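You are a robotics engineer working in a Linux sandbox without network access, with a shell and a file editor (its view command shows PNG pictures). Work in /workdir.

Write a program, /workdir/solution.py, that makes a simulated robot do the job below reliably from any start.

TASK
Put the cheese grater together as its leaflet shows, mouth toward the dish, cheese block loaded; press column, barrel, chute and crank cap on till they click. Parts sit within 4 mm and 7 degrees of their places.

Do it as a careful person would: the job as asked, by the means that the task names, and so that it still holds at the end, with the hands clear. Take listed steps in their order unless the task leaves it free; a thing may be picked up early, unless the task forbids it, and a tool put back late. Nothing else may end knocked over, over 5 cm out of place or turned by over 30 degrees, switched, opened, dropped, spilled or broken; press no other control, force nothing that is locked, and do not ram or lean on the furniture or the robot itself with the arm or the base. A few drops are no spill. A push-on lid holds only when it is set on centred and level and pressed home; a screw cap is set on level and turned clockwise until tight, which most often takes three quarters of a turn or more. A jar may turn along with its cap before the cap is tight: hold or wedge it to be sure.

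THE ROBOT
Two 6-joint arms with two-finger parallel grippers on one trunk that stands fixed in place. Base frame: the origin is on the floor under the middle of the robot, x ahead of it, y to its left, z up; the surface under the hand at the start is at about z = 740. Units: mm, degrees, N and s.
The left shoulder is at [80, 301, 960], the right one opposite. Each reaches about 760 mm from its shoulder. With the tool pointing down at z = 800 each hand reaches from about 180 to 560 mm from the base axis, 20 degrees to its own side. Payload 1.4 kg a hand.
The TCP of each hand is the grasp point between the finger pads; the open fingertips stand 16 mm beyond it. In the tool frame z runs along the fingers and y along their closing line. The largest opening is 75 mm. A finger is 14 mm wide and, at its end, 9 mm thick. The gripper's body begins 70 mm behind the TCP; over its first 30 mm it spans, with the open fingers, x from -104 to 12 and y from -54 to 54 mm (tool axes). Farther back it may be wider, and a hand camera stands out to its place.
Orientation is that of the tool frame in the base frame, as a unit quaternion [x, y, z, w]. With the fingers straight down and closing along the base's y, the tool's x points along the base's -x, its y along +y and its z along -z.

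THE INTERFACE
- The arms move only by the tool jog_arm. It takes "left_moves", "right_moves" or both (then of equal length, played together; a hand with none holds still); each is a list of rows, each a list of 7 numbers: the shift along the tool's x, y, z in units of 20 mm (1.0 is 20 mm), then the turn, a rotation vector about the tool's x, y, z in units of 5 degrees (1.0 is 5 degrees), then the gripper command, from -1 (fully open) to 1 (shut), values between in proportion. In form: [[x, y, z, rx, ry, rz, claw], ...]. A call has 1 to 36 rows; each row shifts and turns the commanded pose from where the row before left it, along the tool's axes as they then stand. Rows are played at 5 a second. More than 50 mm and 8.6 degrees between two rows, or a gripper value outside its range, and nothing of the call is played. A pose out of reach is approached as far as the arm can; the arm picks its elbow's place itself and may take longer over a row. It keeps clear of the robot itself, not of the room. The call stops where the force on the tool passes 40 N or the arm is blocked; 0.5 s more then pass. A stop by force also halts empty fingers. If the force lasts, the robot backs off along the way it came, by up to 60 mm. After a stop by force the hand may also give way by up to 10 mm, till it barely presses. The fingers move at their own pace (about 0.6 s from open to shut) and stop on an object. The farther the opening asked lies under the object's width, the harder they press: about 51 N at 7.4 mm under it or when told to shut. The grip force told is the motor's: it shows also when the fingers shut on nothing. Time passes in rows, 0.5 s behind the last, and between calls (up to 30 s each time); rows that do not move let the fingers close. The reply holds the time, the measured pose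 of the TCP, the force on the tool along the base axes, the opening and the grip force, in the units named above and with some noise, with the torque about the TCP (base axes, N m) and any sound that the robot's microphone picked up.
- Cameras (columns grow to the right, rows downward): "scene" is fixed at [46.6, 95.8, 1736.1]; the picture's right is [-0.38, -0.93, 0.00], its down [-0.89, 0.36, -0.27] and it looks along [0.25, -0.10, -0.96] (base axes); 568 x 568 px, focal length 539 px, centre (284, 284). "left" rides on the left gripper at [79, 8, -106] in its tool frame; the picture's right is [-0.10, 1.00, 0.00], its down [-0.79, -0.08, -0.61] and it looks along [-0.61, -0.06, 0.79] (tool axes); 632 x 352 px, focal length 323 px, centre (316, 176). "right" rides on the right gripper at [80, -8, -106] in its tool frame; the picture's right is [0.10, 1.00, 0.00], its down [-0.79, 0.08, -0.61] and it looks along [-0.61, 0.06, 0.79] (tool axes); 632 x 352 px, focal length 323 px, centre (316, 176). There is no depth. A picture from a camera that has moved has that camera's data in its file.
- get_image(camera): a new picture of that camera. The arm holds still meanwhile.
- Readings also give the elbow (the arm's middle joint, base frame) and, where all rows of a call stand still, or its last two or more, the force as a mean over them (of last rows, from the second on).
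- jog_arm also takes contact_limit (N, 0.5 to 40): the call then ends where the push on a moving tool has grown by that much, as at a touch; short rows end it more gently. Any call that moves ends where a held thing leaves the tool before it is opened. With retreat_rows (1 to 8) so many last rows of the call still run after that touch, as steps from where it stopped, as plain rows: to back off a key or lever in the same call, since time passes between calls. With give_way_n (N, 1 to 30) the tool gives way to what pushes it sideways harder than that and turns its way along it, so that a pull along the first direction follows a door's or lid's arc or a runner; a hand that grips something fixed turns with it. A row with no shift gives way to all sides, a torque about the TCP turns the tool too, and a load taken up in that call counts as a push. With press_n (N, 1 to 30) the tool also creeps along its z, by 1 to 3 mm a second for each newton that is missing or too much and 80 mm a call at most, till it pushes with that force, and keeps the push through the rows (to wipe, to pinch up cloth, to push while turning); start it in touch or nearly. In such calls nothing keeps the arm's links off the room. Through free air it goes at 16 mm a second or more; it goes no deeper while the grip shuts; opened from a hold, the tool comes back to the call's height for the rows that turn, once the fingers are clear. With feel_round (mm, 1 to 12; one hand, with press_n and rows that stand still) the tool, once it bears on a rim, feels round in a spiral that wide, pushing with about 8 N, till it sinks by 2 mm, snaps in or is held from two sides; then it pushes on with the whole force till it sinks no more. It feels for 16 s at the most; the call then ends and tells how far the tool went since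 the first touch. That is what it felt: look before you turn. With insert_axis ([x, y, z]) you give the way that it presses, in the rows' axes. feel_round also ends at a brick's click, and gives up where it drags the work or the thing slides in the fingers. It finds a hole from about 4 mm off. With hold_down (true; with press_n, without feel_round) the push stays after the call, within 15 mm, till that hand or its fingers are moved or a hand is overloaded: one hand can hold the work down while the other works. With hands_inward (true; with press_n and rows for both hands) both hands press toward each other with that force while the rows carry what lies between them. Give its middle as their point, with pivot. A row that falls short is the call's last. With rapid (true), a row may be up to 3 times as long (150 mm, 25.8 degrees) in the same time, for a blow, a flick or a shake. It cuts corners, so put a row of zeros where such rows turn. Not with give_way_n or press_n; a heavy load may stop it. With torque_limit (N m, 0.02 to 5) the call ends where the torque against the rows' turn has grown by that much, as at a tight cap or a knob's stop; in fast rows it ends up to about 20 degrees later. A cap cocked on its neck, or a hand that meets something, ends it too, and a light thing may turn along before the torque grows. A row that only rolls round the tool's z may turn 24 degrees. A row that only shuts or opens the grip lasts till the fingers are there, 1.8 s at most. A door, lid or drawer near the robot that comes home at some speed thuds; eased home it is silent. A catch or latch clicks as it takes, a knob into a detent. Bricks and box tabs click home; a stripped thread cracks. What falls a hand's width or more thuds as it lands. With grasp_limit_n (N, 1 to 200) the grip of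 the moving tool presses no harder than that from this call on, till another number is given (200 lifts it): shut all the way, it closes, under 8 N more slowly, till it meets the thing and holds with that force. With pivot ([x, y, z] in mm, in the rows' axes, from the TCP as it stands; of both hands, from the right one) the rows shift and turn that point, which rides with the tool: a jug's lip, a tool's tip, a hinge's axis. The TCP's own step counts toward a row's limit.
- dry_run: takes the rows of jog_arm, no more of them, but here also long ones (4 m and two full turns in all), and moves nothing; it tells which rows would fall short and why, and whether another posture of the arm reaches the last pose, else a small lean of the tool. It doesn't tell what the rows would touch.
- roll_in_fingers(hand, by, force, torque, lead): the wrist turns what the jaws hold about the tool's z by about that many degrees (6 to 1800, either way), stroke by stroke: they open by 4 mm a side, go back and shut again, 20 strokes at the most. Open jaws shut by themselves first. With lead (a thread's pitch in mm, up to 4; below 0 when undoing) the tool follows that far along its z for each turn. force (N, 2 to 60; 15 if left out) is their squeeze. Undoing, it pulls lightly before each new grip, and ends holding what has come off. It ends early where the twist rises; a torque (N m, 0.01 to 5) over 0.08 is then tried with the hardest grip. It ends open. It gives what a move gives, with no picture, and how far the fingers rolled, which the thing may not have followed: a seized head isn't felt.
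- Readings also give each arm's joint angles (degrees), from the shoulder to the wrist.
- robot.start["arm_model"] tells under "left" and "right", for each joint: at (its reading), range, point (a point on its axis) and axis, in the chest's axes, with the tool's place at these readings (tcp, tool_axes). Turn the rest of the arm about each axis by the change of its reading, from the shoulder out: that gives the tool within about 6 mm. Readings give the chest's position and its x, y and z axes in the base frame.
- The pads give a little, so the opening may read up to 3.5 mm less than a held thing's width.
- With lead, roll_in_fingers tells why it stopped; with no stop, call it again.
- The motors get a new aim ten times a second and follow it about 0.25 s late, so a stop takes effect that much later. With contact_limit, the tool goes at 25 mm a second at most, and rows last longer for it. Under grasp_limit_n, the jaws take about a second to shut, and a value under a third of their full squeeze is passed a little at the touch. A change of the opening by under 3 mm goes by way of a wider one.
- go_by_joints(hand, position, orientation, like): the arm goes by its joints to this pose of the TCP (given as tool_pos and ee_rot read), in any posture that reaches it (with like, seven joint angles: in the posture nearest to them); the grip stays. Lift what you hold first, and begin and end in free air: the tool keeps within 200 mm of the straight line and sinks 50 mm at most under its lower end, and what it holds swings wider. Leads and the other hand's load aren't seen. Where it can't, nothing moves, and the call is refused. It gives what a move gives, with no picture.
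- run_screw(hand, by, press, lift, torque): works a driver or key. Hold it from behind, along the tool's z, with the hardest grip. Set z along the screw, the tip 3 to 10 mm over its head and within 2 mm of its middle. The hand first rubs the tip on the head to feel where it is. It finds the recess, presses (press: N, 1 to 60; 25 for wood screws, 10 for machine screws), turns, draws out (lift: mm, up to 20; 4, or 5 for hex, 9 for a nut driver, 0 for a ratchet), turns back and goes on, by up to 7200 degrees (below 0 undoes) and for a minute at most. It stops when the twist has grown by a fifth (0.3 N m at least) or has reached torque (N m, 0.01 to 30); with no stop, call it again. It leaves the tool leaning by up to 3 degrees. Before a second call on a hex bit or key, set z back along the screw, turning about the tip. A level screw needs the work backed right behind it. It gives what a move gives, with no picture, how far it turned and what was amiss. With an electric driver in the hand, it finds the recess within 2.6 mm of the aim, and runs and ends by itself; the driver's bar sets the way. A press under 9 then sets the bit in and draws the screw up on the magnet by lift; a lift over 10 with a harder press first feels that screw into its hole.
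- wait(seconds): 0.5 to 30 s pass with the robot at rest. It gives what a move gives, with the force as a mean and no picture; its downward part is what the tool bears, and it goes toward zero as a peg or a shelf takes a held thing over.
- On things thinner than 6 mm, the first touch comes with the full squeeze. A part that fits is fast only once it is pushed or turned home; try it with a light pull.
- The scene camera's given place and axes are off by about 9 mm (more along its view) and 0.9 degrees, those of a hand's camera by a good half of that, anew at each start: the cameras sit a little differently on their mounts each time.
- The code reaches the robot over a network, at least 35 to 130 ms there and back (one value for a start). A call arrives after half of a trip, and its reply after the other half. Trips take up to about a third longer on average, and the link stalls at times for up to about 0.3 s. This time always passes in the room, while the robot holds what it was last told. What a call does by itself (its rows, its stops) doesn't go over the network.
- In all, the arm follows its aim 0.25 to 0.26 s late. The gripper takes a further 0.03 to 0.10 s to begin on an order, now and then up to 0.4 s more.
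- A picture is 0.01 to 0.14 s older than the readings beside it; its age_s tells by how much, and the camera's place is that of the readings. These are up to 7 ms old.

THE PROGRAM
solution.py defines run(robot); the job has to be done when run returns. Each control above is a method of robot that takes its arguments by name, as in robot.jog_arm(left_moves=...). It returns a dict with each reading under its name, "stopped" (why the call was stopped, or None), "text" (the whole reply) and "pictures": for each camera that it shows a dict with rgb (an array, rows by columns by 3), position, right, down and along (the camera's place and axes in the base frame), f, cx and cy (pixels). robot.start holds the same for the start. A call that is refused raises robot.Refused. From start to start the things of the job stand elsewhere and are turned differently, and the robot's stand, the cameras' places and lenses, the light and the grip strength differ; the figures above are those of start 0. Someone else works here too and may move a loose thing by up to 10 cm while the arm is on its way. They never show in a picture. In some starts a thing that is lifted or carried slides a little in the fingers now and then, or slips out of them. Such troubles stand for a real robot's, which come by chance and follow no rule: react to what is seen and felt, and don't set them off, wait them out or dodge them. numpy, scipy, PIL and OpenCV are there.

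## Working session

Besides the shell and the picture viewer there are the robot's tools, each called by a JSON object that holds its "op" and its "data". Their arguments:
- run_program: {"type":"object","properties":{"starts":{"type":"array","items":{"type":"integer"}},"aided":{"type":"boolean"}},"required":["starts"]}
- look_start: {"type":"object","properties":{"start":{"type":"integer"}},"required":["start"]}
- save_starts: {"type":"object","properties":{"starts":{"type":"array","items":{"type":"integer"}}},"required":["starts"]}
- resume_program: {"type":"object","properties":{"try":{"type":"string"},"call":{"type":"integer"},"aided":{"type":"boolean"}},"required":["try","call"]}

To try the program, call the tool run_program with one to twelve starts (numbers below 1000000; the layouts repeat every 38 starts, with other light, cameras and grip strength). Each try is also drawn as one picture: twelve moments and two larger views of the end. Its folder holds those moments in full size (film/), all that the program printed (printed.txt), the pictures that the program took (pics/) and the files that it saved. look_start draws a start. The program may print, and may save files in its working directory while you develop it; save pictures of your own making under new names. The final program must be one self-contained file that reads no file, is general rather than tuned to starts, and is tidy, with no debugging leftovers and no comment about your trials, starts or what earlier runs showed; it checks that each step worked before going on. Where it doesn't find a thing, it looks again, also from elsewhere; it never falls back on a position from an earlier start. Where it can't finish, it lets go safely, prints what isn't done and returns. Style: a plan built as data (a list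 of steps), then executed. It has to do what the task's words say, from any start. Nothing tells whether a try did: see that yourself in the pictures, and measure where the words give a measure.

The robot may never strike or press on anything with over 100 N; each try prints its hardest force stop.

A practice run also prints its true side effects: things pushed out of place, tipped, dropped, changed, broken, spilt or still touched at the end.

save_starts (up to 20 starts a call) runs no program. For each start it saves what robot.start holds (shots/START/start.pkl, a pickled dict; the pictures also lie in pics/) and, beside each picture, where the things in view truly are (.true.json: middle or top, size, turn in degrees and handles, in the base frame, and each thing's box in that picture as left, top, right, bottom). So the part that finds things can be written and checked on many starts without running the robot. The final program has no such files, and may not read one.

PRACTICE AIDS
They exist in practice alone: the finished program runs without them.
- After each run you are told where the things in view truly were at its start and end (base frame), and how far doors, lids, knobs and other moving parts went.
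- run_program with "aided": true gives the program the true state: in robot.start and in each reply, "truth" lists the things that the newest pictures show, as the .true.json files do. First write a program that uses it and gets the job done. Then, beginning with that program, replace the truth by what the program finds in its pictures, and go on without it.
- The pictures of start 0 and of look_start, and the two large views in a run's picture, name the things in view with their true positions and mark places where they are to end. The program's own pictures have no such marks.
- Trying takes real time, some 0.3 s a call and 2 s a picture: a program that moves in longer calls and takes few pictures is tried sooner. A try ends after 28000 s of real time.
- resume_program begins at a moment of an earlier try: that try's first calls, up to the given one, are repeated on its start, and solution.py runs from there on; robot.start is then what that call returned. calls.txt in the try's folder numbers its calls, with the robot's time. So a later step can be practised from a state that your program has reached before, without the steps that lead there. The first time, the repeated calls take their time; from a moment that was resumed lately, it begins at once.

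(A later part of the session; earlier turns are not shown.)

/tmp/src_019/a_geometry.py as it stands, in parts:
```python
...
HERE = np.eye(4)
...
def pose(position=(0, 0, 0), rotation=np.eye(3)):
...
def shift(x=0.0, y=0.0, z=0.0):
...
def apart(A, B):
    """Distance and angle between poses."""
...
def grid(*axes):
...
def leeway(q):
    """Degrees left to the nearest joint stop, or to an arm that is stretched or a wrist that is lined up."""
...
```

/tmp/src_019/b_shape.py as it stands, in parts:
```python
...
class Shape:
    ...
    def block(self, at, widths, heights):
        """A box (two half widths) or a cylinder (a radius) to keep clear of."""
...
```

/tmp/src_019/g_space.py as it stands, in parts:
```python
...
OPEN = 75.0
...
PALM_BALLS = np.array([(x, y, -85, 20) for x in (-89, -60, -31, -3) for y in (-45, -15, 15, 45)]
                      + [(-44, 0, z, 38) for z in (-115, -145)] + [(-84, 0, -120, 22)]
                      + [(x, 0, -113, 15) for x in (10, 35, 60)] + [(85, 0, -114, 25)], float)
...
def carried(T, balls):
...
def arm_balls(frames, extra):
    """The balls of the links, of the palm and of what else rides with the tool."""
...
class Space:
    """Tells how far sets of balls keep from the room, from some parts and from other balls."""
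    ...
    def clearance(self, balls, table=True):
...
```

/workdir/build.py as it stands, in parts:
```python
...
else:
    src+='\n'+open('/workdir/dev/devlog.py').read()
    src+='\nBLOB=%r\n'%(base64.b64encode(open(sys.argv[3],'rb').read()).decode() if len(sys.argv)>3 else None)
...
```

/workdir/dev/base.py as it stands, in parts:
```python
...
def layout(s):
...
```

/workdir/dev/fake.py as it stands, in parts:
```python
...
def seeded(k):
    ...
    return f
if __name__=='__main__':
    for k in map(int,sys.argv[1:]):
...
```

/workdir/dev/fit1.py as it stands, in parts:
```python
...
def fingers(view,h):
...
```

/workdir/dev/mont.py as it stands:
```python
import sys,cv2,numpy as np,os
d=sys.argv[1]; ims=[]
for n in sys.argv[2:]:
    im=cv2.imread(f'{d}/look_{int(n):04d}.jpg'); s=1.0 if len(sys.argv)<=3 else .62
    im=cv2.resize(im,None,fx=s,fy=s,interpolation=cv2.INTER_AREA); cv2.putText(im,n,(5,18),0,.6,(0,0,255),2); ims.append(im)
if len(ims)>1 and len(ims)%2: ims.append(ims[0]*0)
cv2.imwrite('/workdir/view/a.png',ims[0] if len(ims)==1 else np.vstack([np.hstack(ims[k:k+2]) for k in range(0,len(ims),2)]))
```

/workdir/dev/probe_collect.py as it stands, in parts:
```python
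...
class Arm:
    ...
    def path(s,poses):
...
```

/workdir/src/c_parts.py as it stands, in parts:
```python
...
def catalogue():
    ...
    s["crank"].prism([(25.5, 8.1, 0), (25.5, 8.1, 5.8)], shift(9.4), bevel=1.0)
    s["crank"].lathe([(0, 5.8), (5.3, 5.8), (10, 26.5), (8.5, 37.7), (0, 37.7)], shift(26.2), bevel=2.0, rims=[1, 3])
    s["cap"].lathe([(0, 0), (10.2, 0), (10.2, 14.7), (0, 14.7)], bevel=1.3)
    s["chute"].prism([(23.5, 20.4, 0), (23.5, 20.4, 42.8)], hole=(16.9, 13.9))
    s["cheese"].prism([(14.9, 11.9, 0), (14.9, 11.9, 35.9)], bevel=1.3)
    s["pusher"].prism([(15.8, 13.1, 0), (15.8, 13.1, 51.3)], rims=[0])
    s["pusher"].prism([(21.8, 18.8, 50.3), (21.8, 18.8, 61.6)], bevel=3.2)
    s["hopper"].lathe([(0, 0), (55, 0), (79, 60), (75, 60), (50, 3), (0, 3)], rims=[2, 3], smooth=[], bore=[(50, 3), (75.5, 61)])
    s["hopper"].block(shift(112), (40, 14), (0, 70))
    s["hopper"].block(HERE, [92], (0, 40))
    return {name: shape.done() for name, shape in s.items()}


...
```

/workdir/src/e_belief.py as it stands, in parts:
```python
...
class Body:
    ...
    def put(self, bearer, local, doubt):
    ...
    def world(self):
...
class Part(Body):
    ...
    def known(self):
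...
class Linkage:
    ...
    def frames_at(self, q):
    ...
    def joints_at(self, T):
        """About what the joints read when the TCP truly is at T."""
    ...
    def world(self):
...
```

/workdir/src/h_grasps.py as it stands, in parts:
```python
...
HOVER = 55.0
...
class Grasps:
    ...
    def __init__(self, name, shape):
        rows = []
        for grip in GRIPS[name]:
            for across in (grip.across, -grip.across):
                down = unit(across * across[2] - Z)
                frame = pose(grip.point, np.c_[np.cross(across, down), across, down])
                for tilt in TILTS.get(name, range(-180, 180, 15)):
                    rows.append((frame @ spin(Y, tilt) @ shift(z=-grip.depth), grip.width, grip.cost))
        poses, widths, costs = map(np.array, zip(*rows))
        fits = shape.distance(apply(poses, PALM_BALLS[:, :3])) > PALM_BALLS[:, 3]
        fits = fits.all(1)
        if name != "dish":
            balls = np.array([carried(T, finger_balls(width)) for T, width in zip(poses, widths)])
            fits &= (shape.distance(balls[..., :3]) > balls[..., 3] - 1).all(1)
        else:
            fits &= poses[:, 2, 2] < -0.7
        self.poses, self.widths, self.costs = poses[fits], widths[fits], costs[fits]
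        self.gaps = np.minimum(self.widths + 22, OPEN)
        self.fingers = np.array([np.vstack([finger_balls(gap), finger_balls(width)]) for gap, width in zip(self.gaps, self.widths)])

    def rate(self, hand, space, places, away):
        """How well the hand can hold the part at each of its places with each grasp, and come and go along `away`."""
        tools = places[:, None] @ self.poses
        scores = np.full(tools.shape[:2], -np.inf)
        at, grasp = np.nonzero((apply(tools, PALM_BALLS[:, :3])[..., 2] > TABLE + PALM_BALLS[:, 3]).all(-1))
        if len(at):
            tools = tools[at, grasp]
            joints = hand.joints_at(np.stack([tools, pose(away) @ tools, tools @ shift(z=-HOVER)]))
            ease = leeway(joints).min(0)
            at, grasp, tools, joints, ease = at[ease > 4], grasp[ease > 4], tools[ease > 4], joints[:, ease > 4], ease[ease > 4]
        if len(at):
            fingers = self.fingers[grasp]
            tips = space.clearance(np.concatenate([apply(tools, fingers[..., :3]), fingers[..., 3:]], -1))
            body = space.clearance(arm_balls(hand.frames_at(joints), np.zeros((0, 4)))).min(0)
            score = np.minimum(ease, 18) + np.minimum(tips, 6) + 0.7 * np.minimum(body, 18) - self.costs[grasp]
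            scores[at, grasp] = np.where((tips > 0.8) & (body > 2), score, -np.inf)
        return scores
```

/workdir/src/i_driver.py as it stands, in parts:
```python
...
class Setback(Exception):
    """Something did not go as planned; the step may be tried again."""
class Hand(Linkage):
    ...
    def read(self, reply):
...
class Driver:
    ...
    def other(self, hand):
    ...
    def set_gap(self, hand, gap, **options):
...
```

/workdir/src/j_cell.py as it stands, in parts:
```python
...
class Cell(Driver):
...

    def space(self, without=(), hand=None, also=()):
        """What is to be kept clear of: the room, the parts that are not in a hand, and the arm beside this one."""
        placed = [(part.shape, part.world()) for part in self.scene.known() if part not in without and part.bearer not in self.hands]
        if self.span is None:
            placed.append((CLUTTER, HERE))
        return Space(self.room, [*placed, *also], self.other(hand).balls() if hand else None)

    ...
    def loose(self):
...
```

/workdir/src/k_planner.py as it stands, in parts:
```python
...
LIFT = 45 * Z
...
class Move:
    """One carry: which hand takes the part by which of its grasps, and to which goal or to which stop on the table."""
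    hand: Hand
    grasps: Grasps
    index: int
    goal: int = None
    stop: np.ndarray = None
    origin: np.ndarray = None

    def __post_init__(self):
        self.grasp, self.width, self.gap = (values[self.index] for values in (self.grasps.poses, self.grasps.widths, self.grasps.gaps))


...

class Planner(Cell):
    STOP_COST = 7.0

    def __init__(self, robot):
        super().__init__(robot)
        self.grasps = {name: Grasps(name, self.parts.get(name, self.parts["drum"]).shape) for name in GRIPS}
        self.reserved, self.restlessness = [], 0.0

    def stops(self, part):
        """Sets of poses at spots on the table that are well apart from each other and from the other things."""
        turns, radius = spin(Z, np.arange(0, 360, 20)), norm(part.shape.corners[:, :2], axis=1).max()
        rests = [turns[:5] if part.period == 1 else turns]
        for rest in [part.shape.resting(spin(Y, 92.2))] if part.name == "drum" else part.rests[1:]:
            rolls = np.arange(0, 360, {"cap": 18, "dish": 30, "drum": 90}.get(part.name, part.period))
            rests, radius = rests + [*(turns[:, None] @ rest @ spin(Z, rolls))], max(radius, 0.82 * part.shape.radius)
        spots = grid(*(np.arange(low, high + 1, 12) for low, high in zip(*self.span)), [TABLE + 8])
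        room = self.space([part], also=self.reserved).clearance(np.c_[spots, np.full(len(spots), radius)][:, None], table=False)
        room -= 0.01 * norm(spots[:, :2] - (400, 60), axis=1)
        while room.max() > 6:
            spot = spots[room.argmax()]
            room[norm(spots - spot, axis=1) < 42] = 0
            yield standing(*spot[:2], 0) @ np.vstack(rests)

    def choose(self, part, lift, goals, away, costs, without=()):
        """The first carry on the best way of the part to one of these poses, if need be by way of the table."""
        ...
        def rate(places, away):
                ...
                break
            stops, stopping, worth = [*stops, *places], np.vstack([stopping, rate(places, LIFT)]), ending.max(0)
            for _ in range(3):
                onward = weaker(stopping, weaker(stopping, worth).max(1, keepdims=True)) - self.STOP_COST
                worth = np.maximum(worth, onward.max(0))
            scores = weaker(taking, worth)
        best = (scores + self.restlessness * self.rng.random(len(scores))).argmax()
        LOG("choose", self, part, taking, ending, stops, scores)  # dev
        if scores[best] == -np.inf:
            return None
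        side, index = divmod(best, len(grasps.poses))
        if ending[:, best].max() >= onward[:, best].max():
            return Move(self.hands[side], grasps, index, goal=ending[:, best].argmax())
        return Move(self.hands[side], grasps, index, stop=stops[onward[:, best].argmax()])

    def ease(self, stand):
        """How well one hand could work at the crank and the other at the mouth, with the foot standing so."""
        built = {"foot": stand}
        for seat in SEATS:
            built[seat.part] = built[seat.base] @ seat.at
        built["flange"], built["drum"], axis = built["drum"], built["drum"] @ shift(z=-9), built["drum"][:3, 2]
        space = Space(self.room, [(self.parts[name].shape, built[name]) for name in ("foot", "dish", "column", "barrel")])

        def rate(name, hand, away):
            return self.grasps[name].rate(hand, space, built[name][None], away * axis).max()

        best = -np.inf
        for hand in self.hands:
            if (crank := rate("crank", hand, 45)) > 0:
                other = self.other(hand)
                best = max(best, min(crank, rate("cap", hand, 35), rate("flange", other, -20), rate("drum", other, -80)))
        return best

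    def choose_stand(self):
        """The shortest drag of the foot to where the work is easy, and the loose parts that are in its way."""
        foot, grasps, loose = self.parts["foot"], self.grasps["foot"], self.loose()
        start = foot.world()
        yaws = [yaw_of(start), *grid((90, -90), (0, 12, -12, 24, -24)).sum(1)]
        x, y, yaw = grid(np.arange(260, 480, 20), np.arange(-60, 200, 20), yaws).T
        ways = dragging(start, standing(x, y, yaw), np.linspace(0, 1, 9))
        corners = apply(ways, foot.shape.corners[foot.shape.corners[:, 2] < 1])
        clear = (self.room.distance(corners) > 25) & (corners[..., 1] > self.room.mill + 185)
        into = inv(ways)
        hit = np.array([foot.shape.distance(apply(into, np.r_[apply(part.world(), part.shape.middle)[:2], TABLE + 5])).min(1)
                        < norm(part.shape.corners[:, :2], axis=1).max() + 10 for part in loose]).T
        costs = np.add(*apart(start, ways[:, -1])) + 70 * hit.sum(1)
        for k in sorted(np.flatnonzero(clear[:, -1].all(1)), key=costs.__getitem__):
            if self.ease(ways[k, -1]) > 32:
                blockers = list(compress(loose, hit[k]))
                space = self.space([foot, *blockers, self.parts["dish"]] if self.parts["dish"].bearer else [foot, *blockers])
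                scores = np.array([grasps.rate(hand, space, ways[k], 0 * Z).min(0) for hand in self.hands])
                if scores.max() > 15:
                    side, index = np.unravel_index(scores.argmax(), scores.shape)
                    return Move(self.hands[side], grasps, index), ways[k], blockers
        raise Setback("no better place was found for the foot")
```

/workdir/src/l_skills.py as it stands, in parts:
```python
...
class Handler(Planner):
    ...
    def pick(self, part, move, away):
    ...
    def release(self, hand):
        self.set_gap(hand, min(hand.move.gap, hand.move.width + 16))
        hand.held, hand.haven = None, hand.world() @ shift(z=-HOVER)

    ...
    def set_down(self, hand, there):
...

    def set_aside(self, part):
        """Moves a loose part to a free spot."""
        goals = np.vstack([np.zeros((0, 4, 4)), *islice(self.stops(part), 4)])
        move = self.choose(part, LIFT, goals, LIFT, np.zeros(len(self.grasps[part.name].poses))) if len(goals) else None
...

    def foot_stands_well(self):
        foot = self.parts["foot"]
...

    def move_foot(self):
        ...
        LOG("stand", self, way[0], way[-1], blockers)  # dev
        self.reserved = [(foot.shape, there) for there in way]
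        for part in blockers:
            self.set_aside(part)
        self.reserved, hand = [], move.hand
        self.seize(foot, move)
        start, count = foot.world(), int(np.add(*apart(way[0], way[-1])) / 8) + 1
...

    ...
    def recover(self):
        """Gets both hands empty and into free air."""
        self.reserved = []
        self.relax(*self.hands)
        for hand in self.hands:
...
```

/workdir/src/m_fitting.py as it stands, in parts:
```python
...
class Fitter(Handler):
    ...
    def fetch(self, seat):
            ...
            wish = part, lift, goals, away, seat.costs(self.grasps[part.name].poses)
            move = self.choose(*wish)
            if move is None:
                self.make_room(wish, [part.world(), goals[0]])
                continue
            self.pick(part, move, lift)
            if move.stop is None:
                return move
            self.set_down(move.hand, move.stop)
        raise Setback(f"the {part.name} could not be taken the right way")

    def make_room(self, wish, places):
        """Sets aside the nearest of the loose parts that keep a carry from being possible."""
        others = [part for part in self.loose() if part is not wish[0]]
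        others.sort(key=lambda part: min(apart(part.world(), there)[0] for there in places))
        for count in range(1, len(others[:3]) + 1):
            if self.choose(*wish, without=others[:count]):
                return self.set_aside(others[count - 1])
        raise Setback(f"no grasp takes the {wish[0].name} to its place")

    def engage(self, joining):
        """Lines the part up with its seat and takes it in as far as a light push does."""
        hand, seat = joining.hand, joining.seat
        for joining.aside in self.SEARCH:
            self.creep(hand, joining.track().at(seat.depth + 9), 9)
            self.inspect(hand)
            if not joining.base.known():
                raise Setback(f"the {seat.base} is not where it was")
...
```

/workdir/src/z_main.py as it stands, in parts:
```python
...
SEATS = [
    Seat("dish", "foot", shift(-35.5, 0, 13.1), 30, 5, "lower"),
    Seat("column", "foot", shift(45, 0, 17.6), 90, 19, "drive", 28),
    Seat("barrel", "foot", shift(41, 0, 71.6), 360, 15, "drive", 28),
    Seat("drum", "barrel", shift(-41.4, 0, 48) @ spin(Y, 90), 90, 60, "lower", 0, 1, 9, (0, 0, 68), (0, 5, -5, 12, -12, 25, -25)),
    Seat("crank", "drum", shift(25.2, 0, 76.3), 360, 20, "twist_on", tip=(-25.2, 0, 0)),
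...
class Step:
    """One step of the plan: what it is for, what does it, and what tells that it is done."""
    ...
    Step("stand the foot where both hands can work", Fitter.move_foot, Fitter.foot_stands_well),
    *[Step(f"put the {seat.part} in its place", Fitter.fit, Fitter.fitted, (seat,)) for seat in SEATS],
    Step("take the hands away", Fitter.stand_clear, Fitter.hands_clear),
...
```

```bash
cd /workdir && cat /tmp/fk[ab]/log.txt | grep '=====\|CHOOSE\|STAND' | awk '/=====/{k=$4; n=0} /score -inf|STAND/{ if (n++<2) print k, $0}' | cut -c1-170;  cat /tmp/fkb/log.txt | awk '/=====/{k=$4} k==9 && /CHOOSE|STAND/' | head -14 | cut -c1-150; python - <<'E'
import sys; sys.path.insert(0,'dev')
from base import *
for k in (6,8,23,22,1,7,16):
    T,r=layout(k); print(k,'wall',r.wall,'leaf',r.leaflet,'mill',r.mill,{n:tuple(T[n][:2,3].astype(int).tolist()) for n in T})
E
```

```text
6 [298 0s] CHOOSE chute [ 338. -159.  740.] yaw 99 tilt 0  take -inf end 36 direct -inf stops 1 score -inf
6 [298 0s] CHOOSE chute [ 338. -159.  740.] yaw 99 tilt 0  take -inf end 36 direct -inf stops 1 score -inf
8 [314 0s] CHOOSE chute [527.  21. 740.] yaw -54 tilt 0  take -inf end 36 direct -inf stops 1 score -inf
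8 [314 0s] CHOOSE chute [527.  21. 740.] yaw -54 tilt 0  take -inf end 36 direct -inf stops 1 score -inf
16 [0 0s] STAND [491. 142. 740.] yaw 180 tilt 0 -> [460. 180. 740.] yaw -114 tilt 0 ['barrel'] 
16 [80 0s] CHOOSE column [527. 362. 740.] yaw -17 tilt 0  take -inf end 37 direct -inf stops 1 score -inf
22 [0 0s] STAND [309. 225. 740.] yaw 98 tilt 0 -> [320. 140. 740.] yaw 98 tilt 0 [] 
22 [341 0s] CHOOSE cheese [ 335. -116.  740.] yaw 139 tilt 0  take -inf end 35 direct -inf stops 1 score -inf
30 [0 0s] STAND [288.  81. 740.] yaw 6 tilt 0 -> [300.  60. 740.] yaw 66 tilt 0 [] 
30 [53 0s] CHOOSE column [271. 209. 740.] yaw -143 tilt 0  take -inf end 37 direct -inf stops 1 score -inf
1 [369 0s] CHOOSE cheese [ 658. -116.  740.] yaw -58 tilt 0  take -inf end 35 direct -inf stops 1 score -inf
1 [369 0s] CHOOSE cheese [ 658. -116.  740.] yaw -58 tilt 0  take -inf end 35 direct -inf stops 1 score -inf
5 [0 0s] STAND [309. 169. 740.] yaw 94 tilt 0 -> [300. 140. 740.] yaw 102 tilt 0 [] 
7 [381 0s] CHOOSE pusher [647. -96. 740.] yaw -62 tilt 0  take -inf end 37 direct -inf stops 1 score -inf
7 [381 0s] CHOOSE pusher [647. -96. 740.] yaw -62 tilt 0  take -inf end 37 direct -inf stops 1 score -inf
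9 [0 0s] STAND [400. 142. 740.] yaw 77 tilt 0 -> [420. 120. 740.] yaw 114 tilt 0 [] 
9 [135 0s] CHOOSE drum [628.   6. 740.] yaw -98 tilt 0  take -inf end 35 direct -inf stops 1 score -inf
17 [0 0s] STAND [414. 147. 740.] yaw 99 tilt 0 -> [420. 120. 740.] yaw 114 tilt 0 [] 
19 [0 0s] STAND [421. 177. 740.] yaw -20 tilt 0 -> [400. 180. 740.] yaw -66 tilt 0 [] 
23 [346 0s] CHOOSE chute [350. -57. 740.] yaw 13 tilt 0  take -inf end 36 direct -inf stops 1 score -inf
23 [346 0s] CHOOSE chute [350. -57. 740.] yaw 13 tilt 0  take -inf end 36 direct -inf stops 1 score -inf
33 [0 0s] STAND [398. 178. 740.] yaw 74 tilt 0 -> [400. 160. 740.] yaw 102 tilt 0 [] 
37 [332 0s] CHOOSE chute [601. -50. 740.] yaw 112 tilt 0  take -inf end 36 direct -inf stops 1 score -inf
37 [332 0s] CHOOSE chute [601. -50. 740.] yaw 112 tilt 0  take -inf end 36 direct -inf stops 1 score -inf
[0 0s] STAND [400. 142. 740.] yaw 77 tilt 0 -> [420. 120. 740.] yaw 114 tilt 0 [] 
[26 0s] CHOOSE dish [566. 192. 740.] yaw -145 tilt 0  take 37 end 37 direct 37 stops 1 score 37
[52 0s] CHOOSE column [508. 335. 740.] yaw 175 tilt 0  take 37 end 37 direct 37 stops 1 score 37
[83 0s] CHOOSE barrel [374. 345. 740.] yaw -48 tilt 0  take 35 end 37 direct -inf stops 19 score 26
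[105 0s] CHOOSE barrel [551. 133. 740.] yaw -120 tilt 0  take 32 end 37 direct 32 stops 1 score 32
[135 0s] CHOOSE drum [628.   6. 740.] yaw -98 tilt 0  take -inf end 35 direct -inf stops 1 score -inf
[135 0s] CHOOSE drum [628.   6. 740.] yaw -98 tilt 0  take -inf end 35 direct -inf stops 1 score -inf
[135 0s] CHOOSE drum [628.   6. 740.] yaw -98 tilt 0  take 35 end 35 direct -inf stops 463 score 22
[135 0s] CHOOSE chute [486.  -3. 740.] yaw -130 tilt 0  take 37 end 37 direct 37 stops 1 score 37
[162 0s] CHOOSE drum [628.   6. 740.] yaw -97 tilt 0  take -inf end 35 direct -inf stops 1 score -inf
[162 0s] CHOOSE drum [628.   6. 740.] yaw -97 tilt 0  take -inf end 35 direct -inf stops 1 score -inf
[162 0s] CHOOSE drum [628.   6. 740.] yaw -97 tilt 0  take 36 end 35 direct -inf stops 386 score 23
[162 0s] CHOOSE chute [467. -23. 740.] yaw 180 tilt 0  take 37 end 37 direct 37 stops 1 score 37
[188 0s] CHOOSE drum [628.   6. 740.] yaw -96 tilt 0  take -inf end 35 direct -inf stops 1 score -inf
6 wall 428.0 leaf 595.0 mill -360.0 {'foot': (310, -11), 'hopper': (330, -280), 'barrel': (314, 270), 'drum': (530, 181), 'dish': (365, 145), 'pusher': (240, -148), 'chute': (338, -159), 'column': (461, 265), 'cheese': (277, 128), 'crank': (446, -50), 'cap': (504, -109)}
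8 wall 428.0 leaf 645.0 mill -360.0 {'foot': (380, 102), 'hopper': (380, -280), 'barrel': (415, 286), 'drum': (579, 134), 'dish': (522, 295), 'pusher': (462, -111), 'chute': (527, 21), 'column': (590, 212), 'cheese': (307, -65), 'crank': (510, 128), 'cap': (364, -166)}
23 wall 478.0 leaf 645.0 mill -310.0 {'foot': (340, 85), 'hopper': (380, -230), 'barrel': (432, 298), 'drum': (521, 398), 'dish': (454, 162), 'pusher': (578, 46), 'chute': (350, -57), 'column': (300, 398), 'cheese': (502, -50), 'crank': (321, 298), 'cap': (446, 88)}
22 wall 478.0 leaf 595.0 mill -310.0 {'foot': (309, 225), 'hopper': (330, -230), 'barrel': (480, 371), 'drum': (548, 178), 'dish': (431, 205), 'pusher': (549, -97), 'chute': (349, -41), 'column': (370, 363), 'cheese': (335, -116), 'crank': (461, 95), 'cap': (457, -30)}
1 wall 478.0 leaf 695.0 mill -310.0 {'foot': (399, 114), 'hopper': (430, -230), 'barrel': (400, 276), 'drum': (475, 367), 'dish': (604, 260), 'pusher': (489, 90), 'chute': (497, 215), 'column': (364, 361), 'cheese': (658, -116), 'crank': (522, 17), 'cap': (438, -4)}
7 wall 478.0 leaf 745.0 mill -310.0 {'foot': (465, 162), 'hopper': (480, -230), 'barrel': (602, 286), 'drum': (491, 407), 'dish': (643, 134), 'pusher': (647, -96), 'chute': (442, 0), 'column': (409, 367), 'cheese': (380, -26), 'crank': (507, 21), 'cap': (429, -82)}
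16 wall 428.0 leaf 695.0 mill -360.0 {'foot': (491, 142), 'hopper': (430, -280), 'barrel': (458, 255), 'drum': (557, 290), 'dish': (462, -84), 'pusher': (457, 15), 'chute': (344, -68), 'column': (527, 362), 'cheese': (624, -101), 'crank': (675, -12), 'cap': (369, 87)}
```

```bash
cd /workdir && cat > dev/why.py <<'E'
import sys; sys.path.insert(0,'/workdir/dev')
from fake import *
def why(f,name,n=3):
    part=f.parts[name]; g=f.grasps[name]; tools=part.world()@g.poses; out=[]
    obs={p.name:Space(type('R',(),{'distance':lambda s,c:np.full(len(c),99.)})(),[(p.shape,p.world())]) for p in f.scene.known() if p is not part}; obs['room']=Space(f.room,[])
    for h in f.hands:
        j=h.joints_at(np.stack([tools,pose(45*Z)@tools,tools@shift(z=-HOVER)])); ease=leeway(j).min(0)
        for k in np.flatnonzero(ease>0):
            tips=carried(tools[k],g.fingers[k]); body=arm_balls(h.frames_at(j[:,k]),np.zeros((0,4)))
            t=min((float(s.clearance(tips,table=o=='room')),o) for o,s in obs.items()); b=min((float(s.clearance(body,table=o=='room').min()),o) for o,s in obs.items())
            out.append((min(t[0]-.8,b[0]-2,ease[k]-4),h.name,k,f'ease {ease[k]:.0f} tips {t[0]:.1f} {t[1]} body {b[0]:.1f} {b[1]} z',tools[k][:3,2].round(2).tolist()))
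    for o in sorted(out,reverse=True)[:n]: print('   ',*o[1:])
if __name__=='__main__':
  for k,name in ((8,'chute'),(22,'cheese'),(1,'cheese'),(7,'pusher'),(16,'column'),(9,'drum')):
    f=seeded(k); print(k,name)
    for seat in SEATS:
        if seat.part==name: break
        f.parts[seat.part].put(f.parts[seat.base],seat.at,np.eye(6))
    why(f,name)
E
OMP_NUM_THREADS=1 python dev/why.py; python - <<'E'
import cv2,numpy as np
a=[cv2.resize(cv2.imread(f'/workdir/shots/{k}/pics/000_scene.png')[40:400,100:568],None,fx=1.4,fy=1.4,interpolation=cv2.INTER_CUBIC) for k in (22,1,7,6)]
cv2.imwrite('/workdir/view/a.png',np.vstack([np.hstack(a[:2]),np.hstack(a[2:])]))
E
```

```text
8 chute
    right 82 ease 35 tips 12.0 room body 2.0 cap z [0.4, 0.29, -0.87]
    left 82 ease 14 tips 12.0 room body 2.0 cap z [0.4, 0.29, -0.87]
    left 10 ease 43 tips 8.8 crank body -4.4 barrel z [0.29, -0.4, -0.87]
22 cheese
    right 156 ease 39 tips -1.1 hopper body 30.0 barrel z [0.0, 0.0, -1.0]
    left 156 ease 17 tips -1.1 hopper body 30.0 barrel z [0.0, 0.0, -1.0]
    left 177 ease 28 tips -1.3 hopper body 30.0 barrel z [-0.46, -0.53, -0.71]
1 cheese
    right 177 ease 37 tips 19.8 room body -3.3 hopper z [0.6, 0.37, -0.71]
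    right 81 ease 38 tips -1.7 room body -21.5 hopper z [0.6, 0.37, -0.71]
    right 176 ease 59 tips 20.2 room body -39.1 hopper z [0.73, 0.46, -0.5]
7 pusher
    right 81 ease 37 tips 30.0 barrel body -7.7 hopper z [0.62, 0.33, -0.71]
    right 80 ease 60 tips 30.0 barrel body -27.2 hopper z [0.76, 0.41, -0.5]
    right 79 ease 30 tips 30.0 barrel body -41.7 hopper z [0.85, 0.45, -0.26]
16 column
    left 108 ease 11 tips -1.9 drum body -2.2 room z [0.0, 0.0, -1.0]
    left 34 ease 42 tips 8.7 drum body -9.9 barrel z [0.15, 0.48, -0.87]
    left 156 ease 15 tips -11.4 drum body -2.2 room z [0.0, 0.0, -1.0]
9 drum
    right 25 ease 21 tips 30.0 barrel body -17.4 chute z [0.8, -0.13, -0.59]
    left 25 ease 40 tips 30.0 barrel body -17.4 chute z [0.8, -0.13, -0.59]
    right 59 ease 26 tips -4.0 room body -21.0 chute z [0.8, -0.13, -0.59]
```

View /workdir/view/a.png

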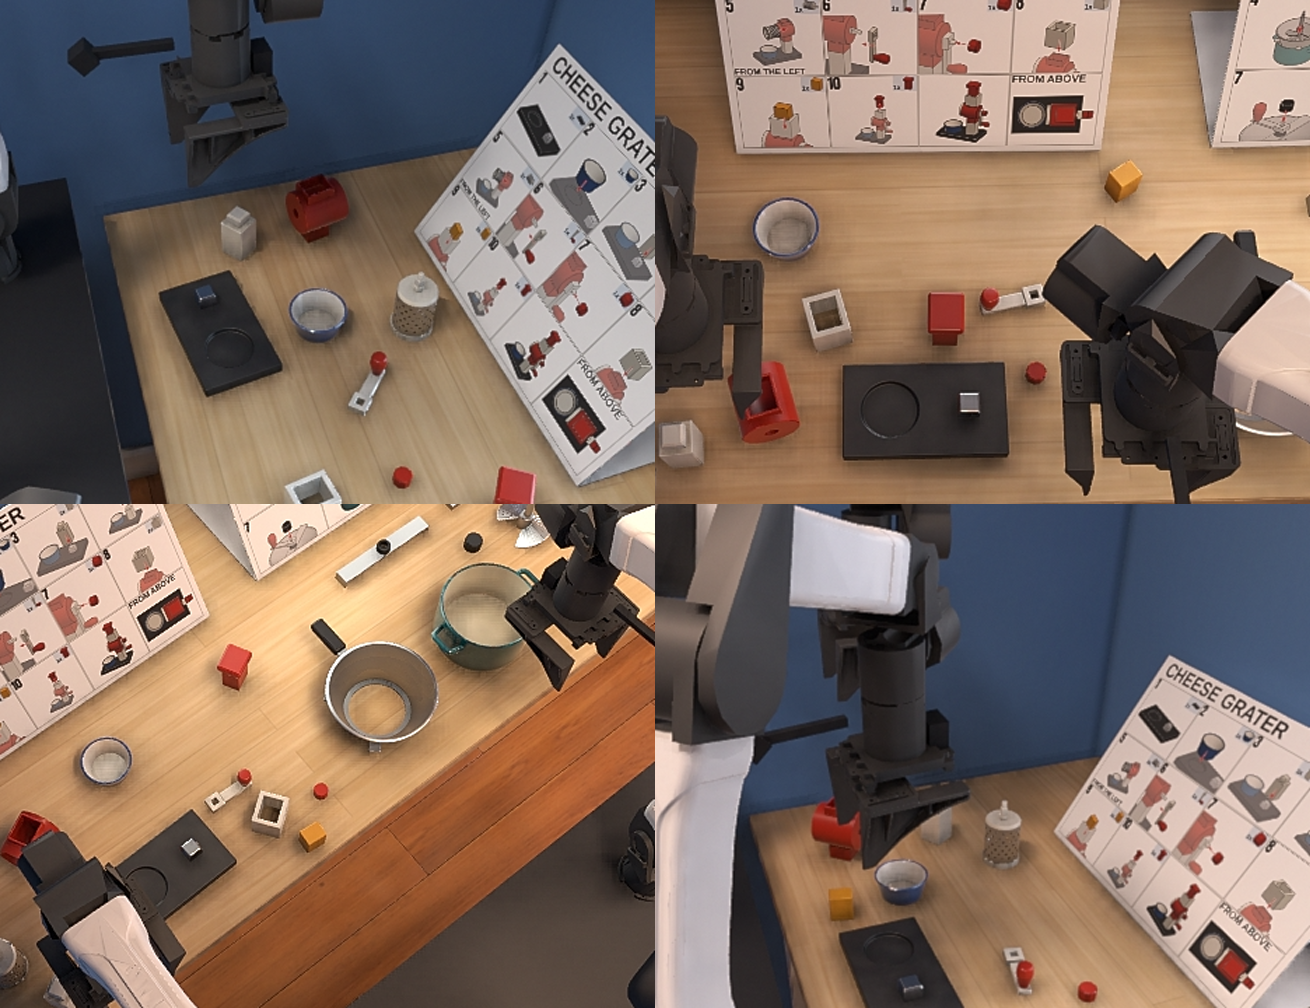

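```bash
cd /workdir && python - <<'E'
import json,glob
seen=set()
for k in range(38):
    for c in ('scene','right'):
        for t in json.load(open(f'shots/{k}/pics/000_{c}.true.json'))['things']:
            if t['name']=='mill hopper':
                key=(tuple(t['size']),t['yaw'],tuple(t['foot_top_z']))
                if key not in seen: seen.add(key); print(k,t)
E
ls runs/019*/ | head -5; python dev/mont.py runs/019_start0 653 672 2>&1 | tail -1
```

```text
0 {'name': 'mill hopper', 'centre': [365.0, -280.0, 770.0], 'size': [227.0, 158.0, 61.0], 'yaw': 0.0, 'tilt': 0, 'foot_top_z': [740.0, 801.0], 'box': [365, 147, 451, 256]}
calls.txt
ck_cap.bin
ck_cheese.bin
ck_chute.bin
ck_end.bin
```

View /workdir/view/a.png

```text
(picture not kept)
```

```bash
cd /workdir && python - <<'E'
def sub(p,a,b,n=1):
    s=open(p).read(); assert a in s,(p,a); open(p,'w').write(s.replace(a,b) if n==0 else s.replace(a,b,n))
sub('src/c_parts.py','''    s["hopper"].block(shift(112), (40, 14), (0, 70))
    s["hopper"].block(HERE, [92], (0, 40))
''','''    s["hopper"].block(shift(113), (37, 11), (0, 62))
''')
sub('src/h_grasps.py','np.minimum(self.widths + 22, OPEN)','np.minimum(self.widths + 14, OPEN)')
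sub('src/h_grasps.py','''            score = np.minimum(ease, 18) + np.minimum(tips, 6) + 0.7 * np.minimum(body, 18) - self.costs[grasp]
            scores[at, grasp] = np.where((tips > 0.8) & (body > 2), score, -np.inf)''','''            score = np.minimum(ease, 18) + np.minimum(tips, 6) + 0.7 * np.minimum(body, 18) - self.costs[grasp]
            score += 3 * np.minimum(body - 2, 0) + 8 * np.minimum(tips - 1, 0)
            scores[at, grasp] = np.where((tips > 0) & (body > -3), score, -np.inf)''')
sub('src/l_skills.py','self.set_gap(hand, min(hand.move.gap, hand.move.width + 16))','self.set_gap(hand, hand.move.gap)')
sub('src/j_cell.py','def space(self, without=(), hand=None, also=()):','def space(self, without=(), hand=None):')
sub('src/j_cell.py','return Space(self.room, [*placed, *also], self','return Space(self.room, placed, self')
s=open('src/k_planner.py').read()
s=s.replace('''    index: int
    goal''','''    index: int
    score: float
    goal''')
s=s.replace('self.reserved, self.restlessness = [], 0.0','self.restlessness = 0.0')
s=s.replace('''    def stops(self, part):
        """Sets of poses at spots on the table that are well apart from each other and from the other things."""''','''    def stops(self, part, shunned=None):
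        """Sets of poses at spots on the table that are well apart from each other, the other things and some balls."""''')
s=s.replace('''        room = self.space([part], also=self.reserved).clearance(np.c_[spots, np.full(len(spots), radius)][:, None], table=False)
''','''        space = self.space([part])
        space.balls = shunned
        balls = np.c_[spots, np.full(len(spots), radius)][:, None] + np.outer((0, 2 * part.shape.middle[2] - 20), (0, 0, 1, 0))
        room = space.clearance(balls, table=False)
''')
s=s.replace('''        if scores[best] == -np.inf:
            return None
        side, index = divmod(best, len(grasps.poses))
        if ending[:, best].max() >= onward[:, best].max():
            return Move(self.hands[side], grasps, index, goal=ending[:, best].argmax())
        return Move(self.hands[side], grasps, index, stop=stops[onward[:, best].argmax()])
''','''        side, index = divmod(best, len(grasps.poses))
        if ending[:, best].max() >= onward[:, best].max():
            return Move(self.hands[side], grasps, index, scores[best], goal=ending[:, best].argmax())
        return Move(self.hands[side], grasps, index, scores[best], stop=stops[onward[:, best].argmax()])

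    def grater(self, stand, before):
        """The room with the grater on this stand, as far as it is built when the turn of some part comes."""
        built = assembled(stand)
        placed = [(self.parts[name].shape, built[name]) for name in list(built)[:list(built).index(before)]]
        return Space(self.room, placed + [(part.shape, part.world()) for part in self.scene.known() if part.name == "hopper"])

    def reach_later(self, part, places, stand):
        """How well a part could be picked up from these places when its turn comes."""
        space = self.grater(stand, part.name)
        return np.max([self.grasps[part.name].rate(hand, space, places, LIFT) for hand in self.hands], (0, 2))

    def hemmed_in(self):
        """The loose parts over which the grater would grow."""
        stand = self.parts["foot"].world()
        return [part for part in self.loose() if part.name != "dish"
                and self.reach_later(part, part.world()[None], stand)[0] < min(self.reach_later(part, part.world()[None], shift(y=999))[0] - 4, 24)]
''')
s=s.replace('''        built = {"foot": stand}
        for seat in SEATS:
            built[seat.part] = built[seat.base] @ seat.at
''','''        built, space = assembled(stand), self.grater(stand, "drum")
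''')
s=s.replace('''        space = Space(self.room, [(self.parts[name].shape, built[name]) for name in ("foot", "dish", "column", "barrel")])
''','')
s=s.replace('return Move(self.hands[side], grasps, index), ways[k], blockers','return Move(self.hands[side], grasps, index, scores.max()), ways[k], blockers')
s=s.replace('''class Planner(Cell):''','''def assembled(stand):
    """The poses of the parts of the finished grater, in their order."""
    built = {"foot": stand}
    for seat in SEATS:
        built[seat.part] = built[seat.base] @ seat.at
    return built


class Planner(Cell):''')
open('src/k_planner.py','w').write(s)
s=open('src/l_skills.py').read()
a=s.index('    def set_aside(self, part):'); b=s.index('    def foot_stands_well')
s=s[:a]+'''    def set_aside(self, part, stand, shunned=None):
        """Moves a loose part to a free spot, from which it can still be taken with the grater on this stand."""
        goals, reach = np.zeros((0, 4, 4)), np.zeros(0)
        for places in self.stops(part, shunned):
            places = places[places[:, 2, 2] > 0.99]
            goals, reach = np.vstack([goals, places]), np.r_[reach, self.reach_later(part, places, stand)]
            if np.sum(reach > 34) > 2 * len(places):
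                break
        costs = np.outer(np.minimum(36 - reach, 99), np.ones(len(self.grasps[part.name].poses)))
        if not len(goals) or (move := self.choose(part, LIFT, goals, LIFT, costs)).score < -10:
            raise Setback(f"the {part.name} is in the way and cannot be moved")
        self.pick(part, move, LIFT)
        self.set_down(move.hand, goals[move.goal] if move.stop is None else move.stop)

    def grater_has_room(self):
        return self.parts["dish"].bearer is not None or not self.hemmed_in()

    def give_grater_room(self):
        self.set_aside(self.hemmed_in()[0], self.parts["foot"].world())

'''+s[b:]
s=s.replace('''        self.reserved = [(foot.shape, there) for there in way]
        for part in blockers:
            self.set_aside(part)
        self.reserved, hand = [], move.hand
''','''        swept = carried(way, grid(np.linspace(-70, 70, 7), (-35, 0, 35), [8], [15])).reshape(-1, 4)
        for part in blockers:
            self.set_aside(part, way[-1], swept)
        hand = move.hand
''').replace('''        self.reserved = []
''','')
open('src/l_skills.py','w').write(s)
s=open('src/m_fitting.py').read()
a=s.index('            move = self.choose(*wish)'); b=s.index('    def engage(self')
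s=s[:a]+'''            move = self.choose(*wish)
            if move.score < 14 and self.make_room(wish, move.score):
                continue
            if move.score == -np.inf:
                raise Setback(f"no grasp takes the {part.name} to its place")
            self.pick(part, move, lift)
            if move.stop is None:
                return move
            self.set_down(move.hand, move.stop)
        raise Setback(f"the {part.name} could not be taken the right way")

    def make_room(self, wish, score):
        """Sets aside a loose part without which a carry would be much easier; tells whether there was one."""
        part, _, goals, *_ = wish
        others = [other for other in self.loose() if other is not part]
        others.sort(key=lambda other: min(apart(other.world(), there)[0] for there in (part.world(), goals[0])))
        for count in range(1, len(others[:4]) + 1):
            move = self.choose(*wish, without=others[:count])
            if move.score > score + 6:
                tools = np.array([part.world(), goals[move.goal] if move.stop is None else part.world()]) @ move.grasp
                hands = carried(tools, np.vstack([PALM_BALLS, (0, 0, -20, 45)]) + (0, 0, 0, 8)).reshape(-1, 4)
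                self.set_aside(others[count - 1], self.parts["foot"].world(), hands)
                return True
        return False

'''+s[b:]
s=s.replace('''        if move is None:
            raise Setback(f"no grasp presses''','''        if move.score == -np.inf:
            raise Setback(f"no grasp presses''')
open('src/m_fitting.py','w').write(s)
sub('src/z_main.py','''    *[Step(f"put''','''    Step("move the parts over which the grater would grow", Fitter.give_grater_room, Fitter.grater_has_room),
    *[Step(f"put''')
E
python build.py dev && export OMP_NUM_THREADS=1 OPENBLAS_NUM_THREADS=1 && (FK=a timeout 560 python dev/fake.py $(seq 0 2 37) > /tmp/a.txt 2>&1 & FK=b timeout 560 python dev/fake.py $(seq 1 2 37) > /tmp/b.txt 2>&1; wait); cat /tmp/a.txt /tmp/b.txt | grep -v "is put" | uniq | cut -c1-130 | tr '\n' ';'; echo; cat /tmp/fk[ab]/log.txt | grep '=====\|CHOOSE\|STAND\|STEP move' | awk '/=====/{k=$4; n=0} /STAND|STEP move/{print k,$0} /CHOOSE/{ if (($NF=="-inf" || $NF+0<20) && n++<3) print k, $0}' | cut -c1-150
```

```text
2236 lines
0 calls 410 secs 11;2 calls 445 secs 10;4 calls 404 secs 8;6 calls 408 secs 10;8 calls 456 secs 16;10 calls 405 secs 12;12 calls 465 secs 13;14 calls 390 secs 9;setback: no grasp takes the crank to its place;not done: put the crank in its place; put the cap in its place; put the chute in its place; put the cheese in its place; put the p;16 calls 280 secs 9;18 calls 387 secs 8;20 calls 452 secs 14;22 calls 401 secs 9;24 calls 523 secs 18;26 calls 447 secs 14;28 calls 427 secs 15;30 calls 435 secs 14;32 calls 394 secs 12;34 calls 412 secs 12;36 calls 465 secs 14;1 calls 407 secs 12;3 calls 429 secs 11;5 calls 420 secs 14;setback: no grasp takes the pusher to its place;not done: put the pusher in its place;7 calls 388 secs 10;9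 calls 485 secs 12;11 calls 439 secs 11;13 calls 439 secs 10;15 calls 404 secs 9;17 calls 516 secs 15;19 calls 457 secs 10;21 calls 433 secs 10;23 calls 483 secs 58;25 calls 411 secs 14;27 calls 430 secs 11;29 calls 418 secs 15;31 calls 421 secs 10;33 calls 448 secs 12;35 calls 437 secs 11;37 calls 477 secs 34;
6 [0 0s] STEP move the parts over which the grater would grow
8 [202 0s] CHOOSE crank [510. 128. 740.] yaw 82 tilt 0  take 33 end 14 direct -inf stops 163 score 11
8 [202 0s] CHOOSE crank [510. 128. 740.] yaw 82 tilt 0  take 33 end 14 direct -inf stops 163 score 11
10 [175 0s] CHOOSE crank [634. 294. 740.] yaw 25 tilt 0  take 33 end 36 direct -inf stops 181 score 17
12 [209 0s] CHOOSE crank [587. 236. 740.] yaw 21 tilt 0  take 33 end 36 direct -inf stops 163 score 18
16 [0 0s] STAND [491. 142. 740.] yaw 180 tilt 0 -> [460. 180. 740.] yaw -114 tilt 0 ['barrel'] 
16 [54 0s] STEP move the parts over which the grater would grow
16 [54 0s] CHOOSE column [527. 362. 740.] yaw -17 tilt 0  take -1 end 37 direct -1 stops 1 score 2
16 [279 0s] CHOOSE crank [675. -12. 740.] yaw 102 tilt 0  take -inf end 36 direct -inf stops 1 score -inf
16 [279 0s] CHOOSE crank [675. -12. 740.] yaw 102 tilt 0  take -inf end 36 direct -inf stops 1 score -inf
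20 [236 0s] CHOOSE crank [541. 368. 740.] yaw -79 tilt 0  take 31 end 36 direct -inf stops 559 score 19
22 [0 0s] STAND [309. 225. 740.] yaw 98 tilt 0 -> [320. 140. 740.] yaw 98 tilt 0 [] 
24 [94 0s] CHOOSE drum [497. -55. 740.] yaw -146 tilt 0  take 37 end 36 direct -inf stops 848 score 19
24 [264 0s] CHOOSE crank [418. 388. 740.] yaw -121 tilt 0  take 29 end 36 direct -inf stops 217 score 12
24 [264 0s] CHOOSE crank [418. 388. 740.] yaw -121 tilt 0  take 29 end 36 direct -inf stops 217 score 12
28 [203 0s] CHOOSE crank [ 520. -171.  740.] yaw -119 tilt 0  take 33 end 32 direct -inf stops 163 score 17
28 [271 0s] CHOOSE cap [231. -64. 740.] yaw 99 tilt 0  take 30 end 31 direct -inf stops 26 score 19
30 [0 0s] STAND [288.  81. 740.] yaw 6 tilt 0 -> [300.  60. 740.] yaw 66 tilt 0 [] 
36 [204 0s] CHOOSE crank [659. 178. 740.] yaw -124 tilt 0  take 25 end 36 direct -inf stops 55 score 15
1 [277 0s] CHOOSE cap [438.  -4. 740.] yaw -174 tilt 0  take 27 end 33 direct 19 stops 1 score 19
1 [346 0s] CHOOSE cheese [ 658. -116.  740.] yaw -58 tilt 0  take 17 end 35 direct 17 stops 1 score 19
5 [0 0s] STAND [309. 169. 740.] yaw 94 tilt 0 -> [300. 140. 740.] yaw 102 tilt 0 [] 
7 [203 0s] CHOOSE crank [507.  21. 740.] yaw -92 tilt 0  take 29 end 36 direct -inf stops 163 score 15
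7 [387 0s] CHOOSE pusher [647. -96. 740.] yaw -62 tilt 0  take -inf end 37 direct -inf stops 1 score -inf
7 [387 0s] CHOOSE pusher [647. -96. 740.] yaw -62 tilt 0  take -inf end 37 direct -inf stops 1 score -inf
9 [0 0s] STAND [400. 142. 740.] yaw 77 tilt 0 -> [420. 120. 740.] yaw 114 tilt 0 [] 
9 [138 0s] CHOOSE drum [628.   6. 740.] yaw -98 tilt 0  take -inf end 35 direct -inf stops 1 score -inf
9 [138 0s] CHOOSE drum [628.   6. 740.] yaw -98 tilt 0  take -inf end 35 direct -inf stops 1 score -inf
17 [0 0s] STAND [414. 147. 740.] yaw 99 tilt 0 -> [420. 120. 740.] yaw 114 tilt 0 [] 
17 [23 0s] STEP move the parts over which the grater would grow
19 [0 0s] STAND [421. 177. 740.] yaw -20 tilt 0 -> [400. 180. 740.] yaw -66 tilt 0 [] 
23 [0 0s] STEP move the parts over which the grater would grow
23 [201 0s] CHOOSE crank [321. 298. 740.] yaw -140 tilt 0  take 34 end 36 direct -inf stops 613 score 8
23 [201 0s] CHOOSE crank [321. 298. 740.] yaw -140 tilt 0  take 34 end 36 direct -inf stops 613 score 8
23 [201 0s] CHOOSE crank [321. 298. 740.] yaw -140 tilt 0  take 34 end 36 direct -inf stops 613 score 8
25 [277 0s] CHOOSE cap [557. 165. 740.] yaw 153 tilt 0  take 34 end 26 direct 17 stops 1 score 18
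29 [206 0s] CHOOSE crank [ 371. -151.  740.] yaw 4 tilt 0  take 34 end 36 direct -inf stops 235 score 16
31 [211 0s] CHOOSE crank [535. 129. 740.] yaw 101 tilt 0  take 29 end 36 direct -inf stops 55 score 19
33 [0 0s] STAND [398. 178. 740.] yaw 74 tilt 0 -> [400. 160. 740.] yaw 102 tilt 0 [] 
33 [318 0s] CHOOSE cap [615. 354. 740.] yaw -6 tilt 0  take 34 end 31 direct 17 stops 41 score 17
37 [197 0s] CHOOSE crank [482.  70. 740.] yaw 79 tilt 0  take 33 end 36 direct -inf stops 631 score 10
37 [197 0s] CHOOSE crank [482.  70. 740.] yaw 79 tilt 0  take 33 end 36 direct -inf stops 631 score 11
37 [197 0s] CHOOSE crank [482.  70. 740.] yaw 79 tilt 0  take 33 end 36 direct -inf stops 397 score 10
```

```bash
cd /workdir && sed -i "s/for k,name in ((8.*/for k,name in [(int(a.split(':')[0]),a.split(':')[1]) for a in sys.argv[1:]]:/; s/why(f,name)$/why(f,name,5)/" dev/why.py && OMP_NUM_THREADS=1 python dev/why.py 16:crank 7:pusher 16:column 1:cheese; rm -f view/a.png; python - <<'E'
import cv2,numpy as np
a=[cv2.resize(cv2.imread(f'/workdir/shots/{k}/pics/000_scene.png'),None,fx=1.3,fy=1.3,interpolation=cv2.INTER_CUBIC) for k in (16,36)]
cv2.imwrite('/workdir/view/a.png',np.hstack(a))
E
```

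```text
16 crank
7 pusher
    right 81 ease 37 tips 30.0 barrel body -7.7 hopper z [0.62, 0.33, -0.71]
    right 80 ease 60 tips 30.0 barrel body -27.2 hopper z [0.76, 0.41, -0.5]
    right 79 ease 30 tips 30.0 barrel body -41.7 hopper z [0.85, 0.45, -0.26]
    left 7 ease 24 tips 30.0 barrel body -49.2 chute z [0.45, -0.85, -0.26]
    right 78 ease 1 tips 30.0 barrel body -56.0 room z [0.88, 0.47, -0.0]
16 column
    left 108 ease 11 tips 1.3 drum body -2.2 room z [0.0, 0.0, -1.0]
    left 156 ease 15 tips -7.9 drum body -2.2 room z [0.0, 0.0, -1.0]
    left 34 ease 42 tips 9.8 drum body -9.9 barrel z [0.15, 0.48, -0.87]
    left 155 ease 45 tips 0.9 drum body -12.8 room z [0.25, -0.08, -0.97]
    left 107 ease 42 tips 8.6 room body -12.8 room z [0.25, -0.08, -0.97]
1 cheese
    right 177 ease 37 tips 21.7 room body -0.3 hopper z [0.6, 0.37, -0.71]
    right 81 ease 38 tips -1.7 room body -12.5 hopper z [0.6, 0.37, -0.71]
    right 176 ease 59 tips 22.1 room body -39.1 hopper z [0.73, 0.46, -0.5]
    right 80 ease 56 tips -1.8 room body -42.8 hopper z [0.73, 0.46, -0.5]
    right 175 ease 29 tips 21.5 room body -45.0 room z [0.82, 0.51, -0.26]
```

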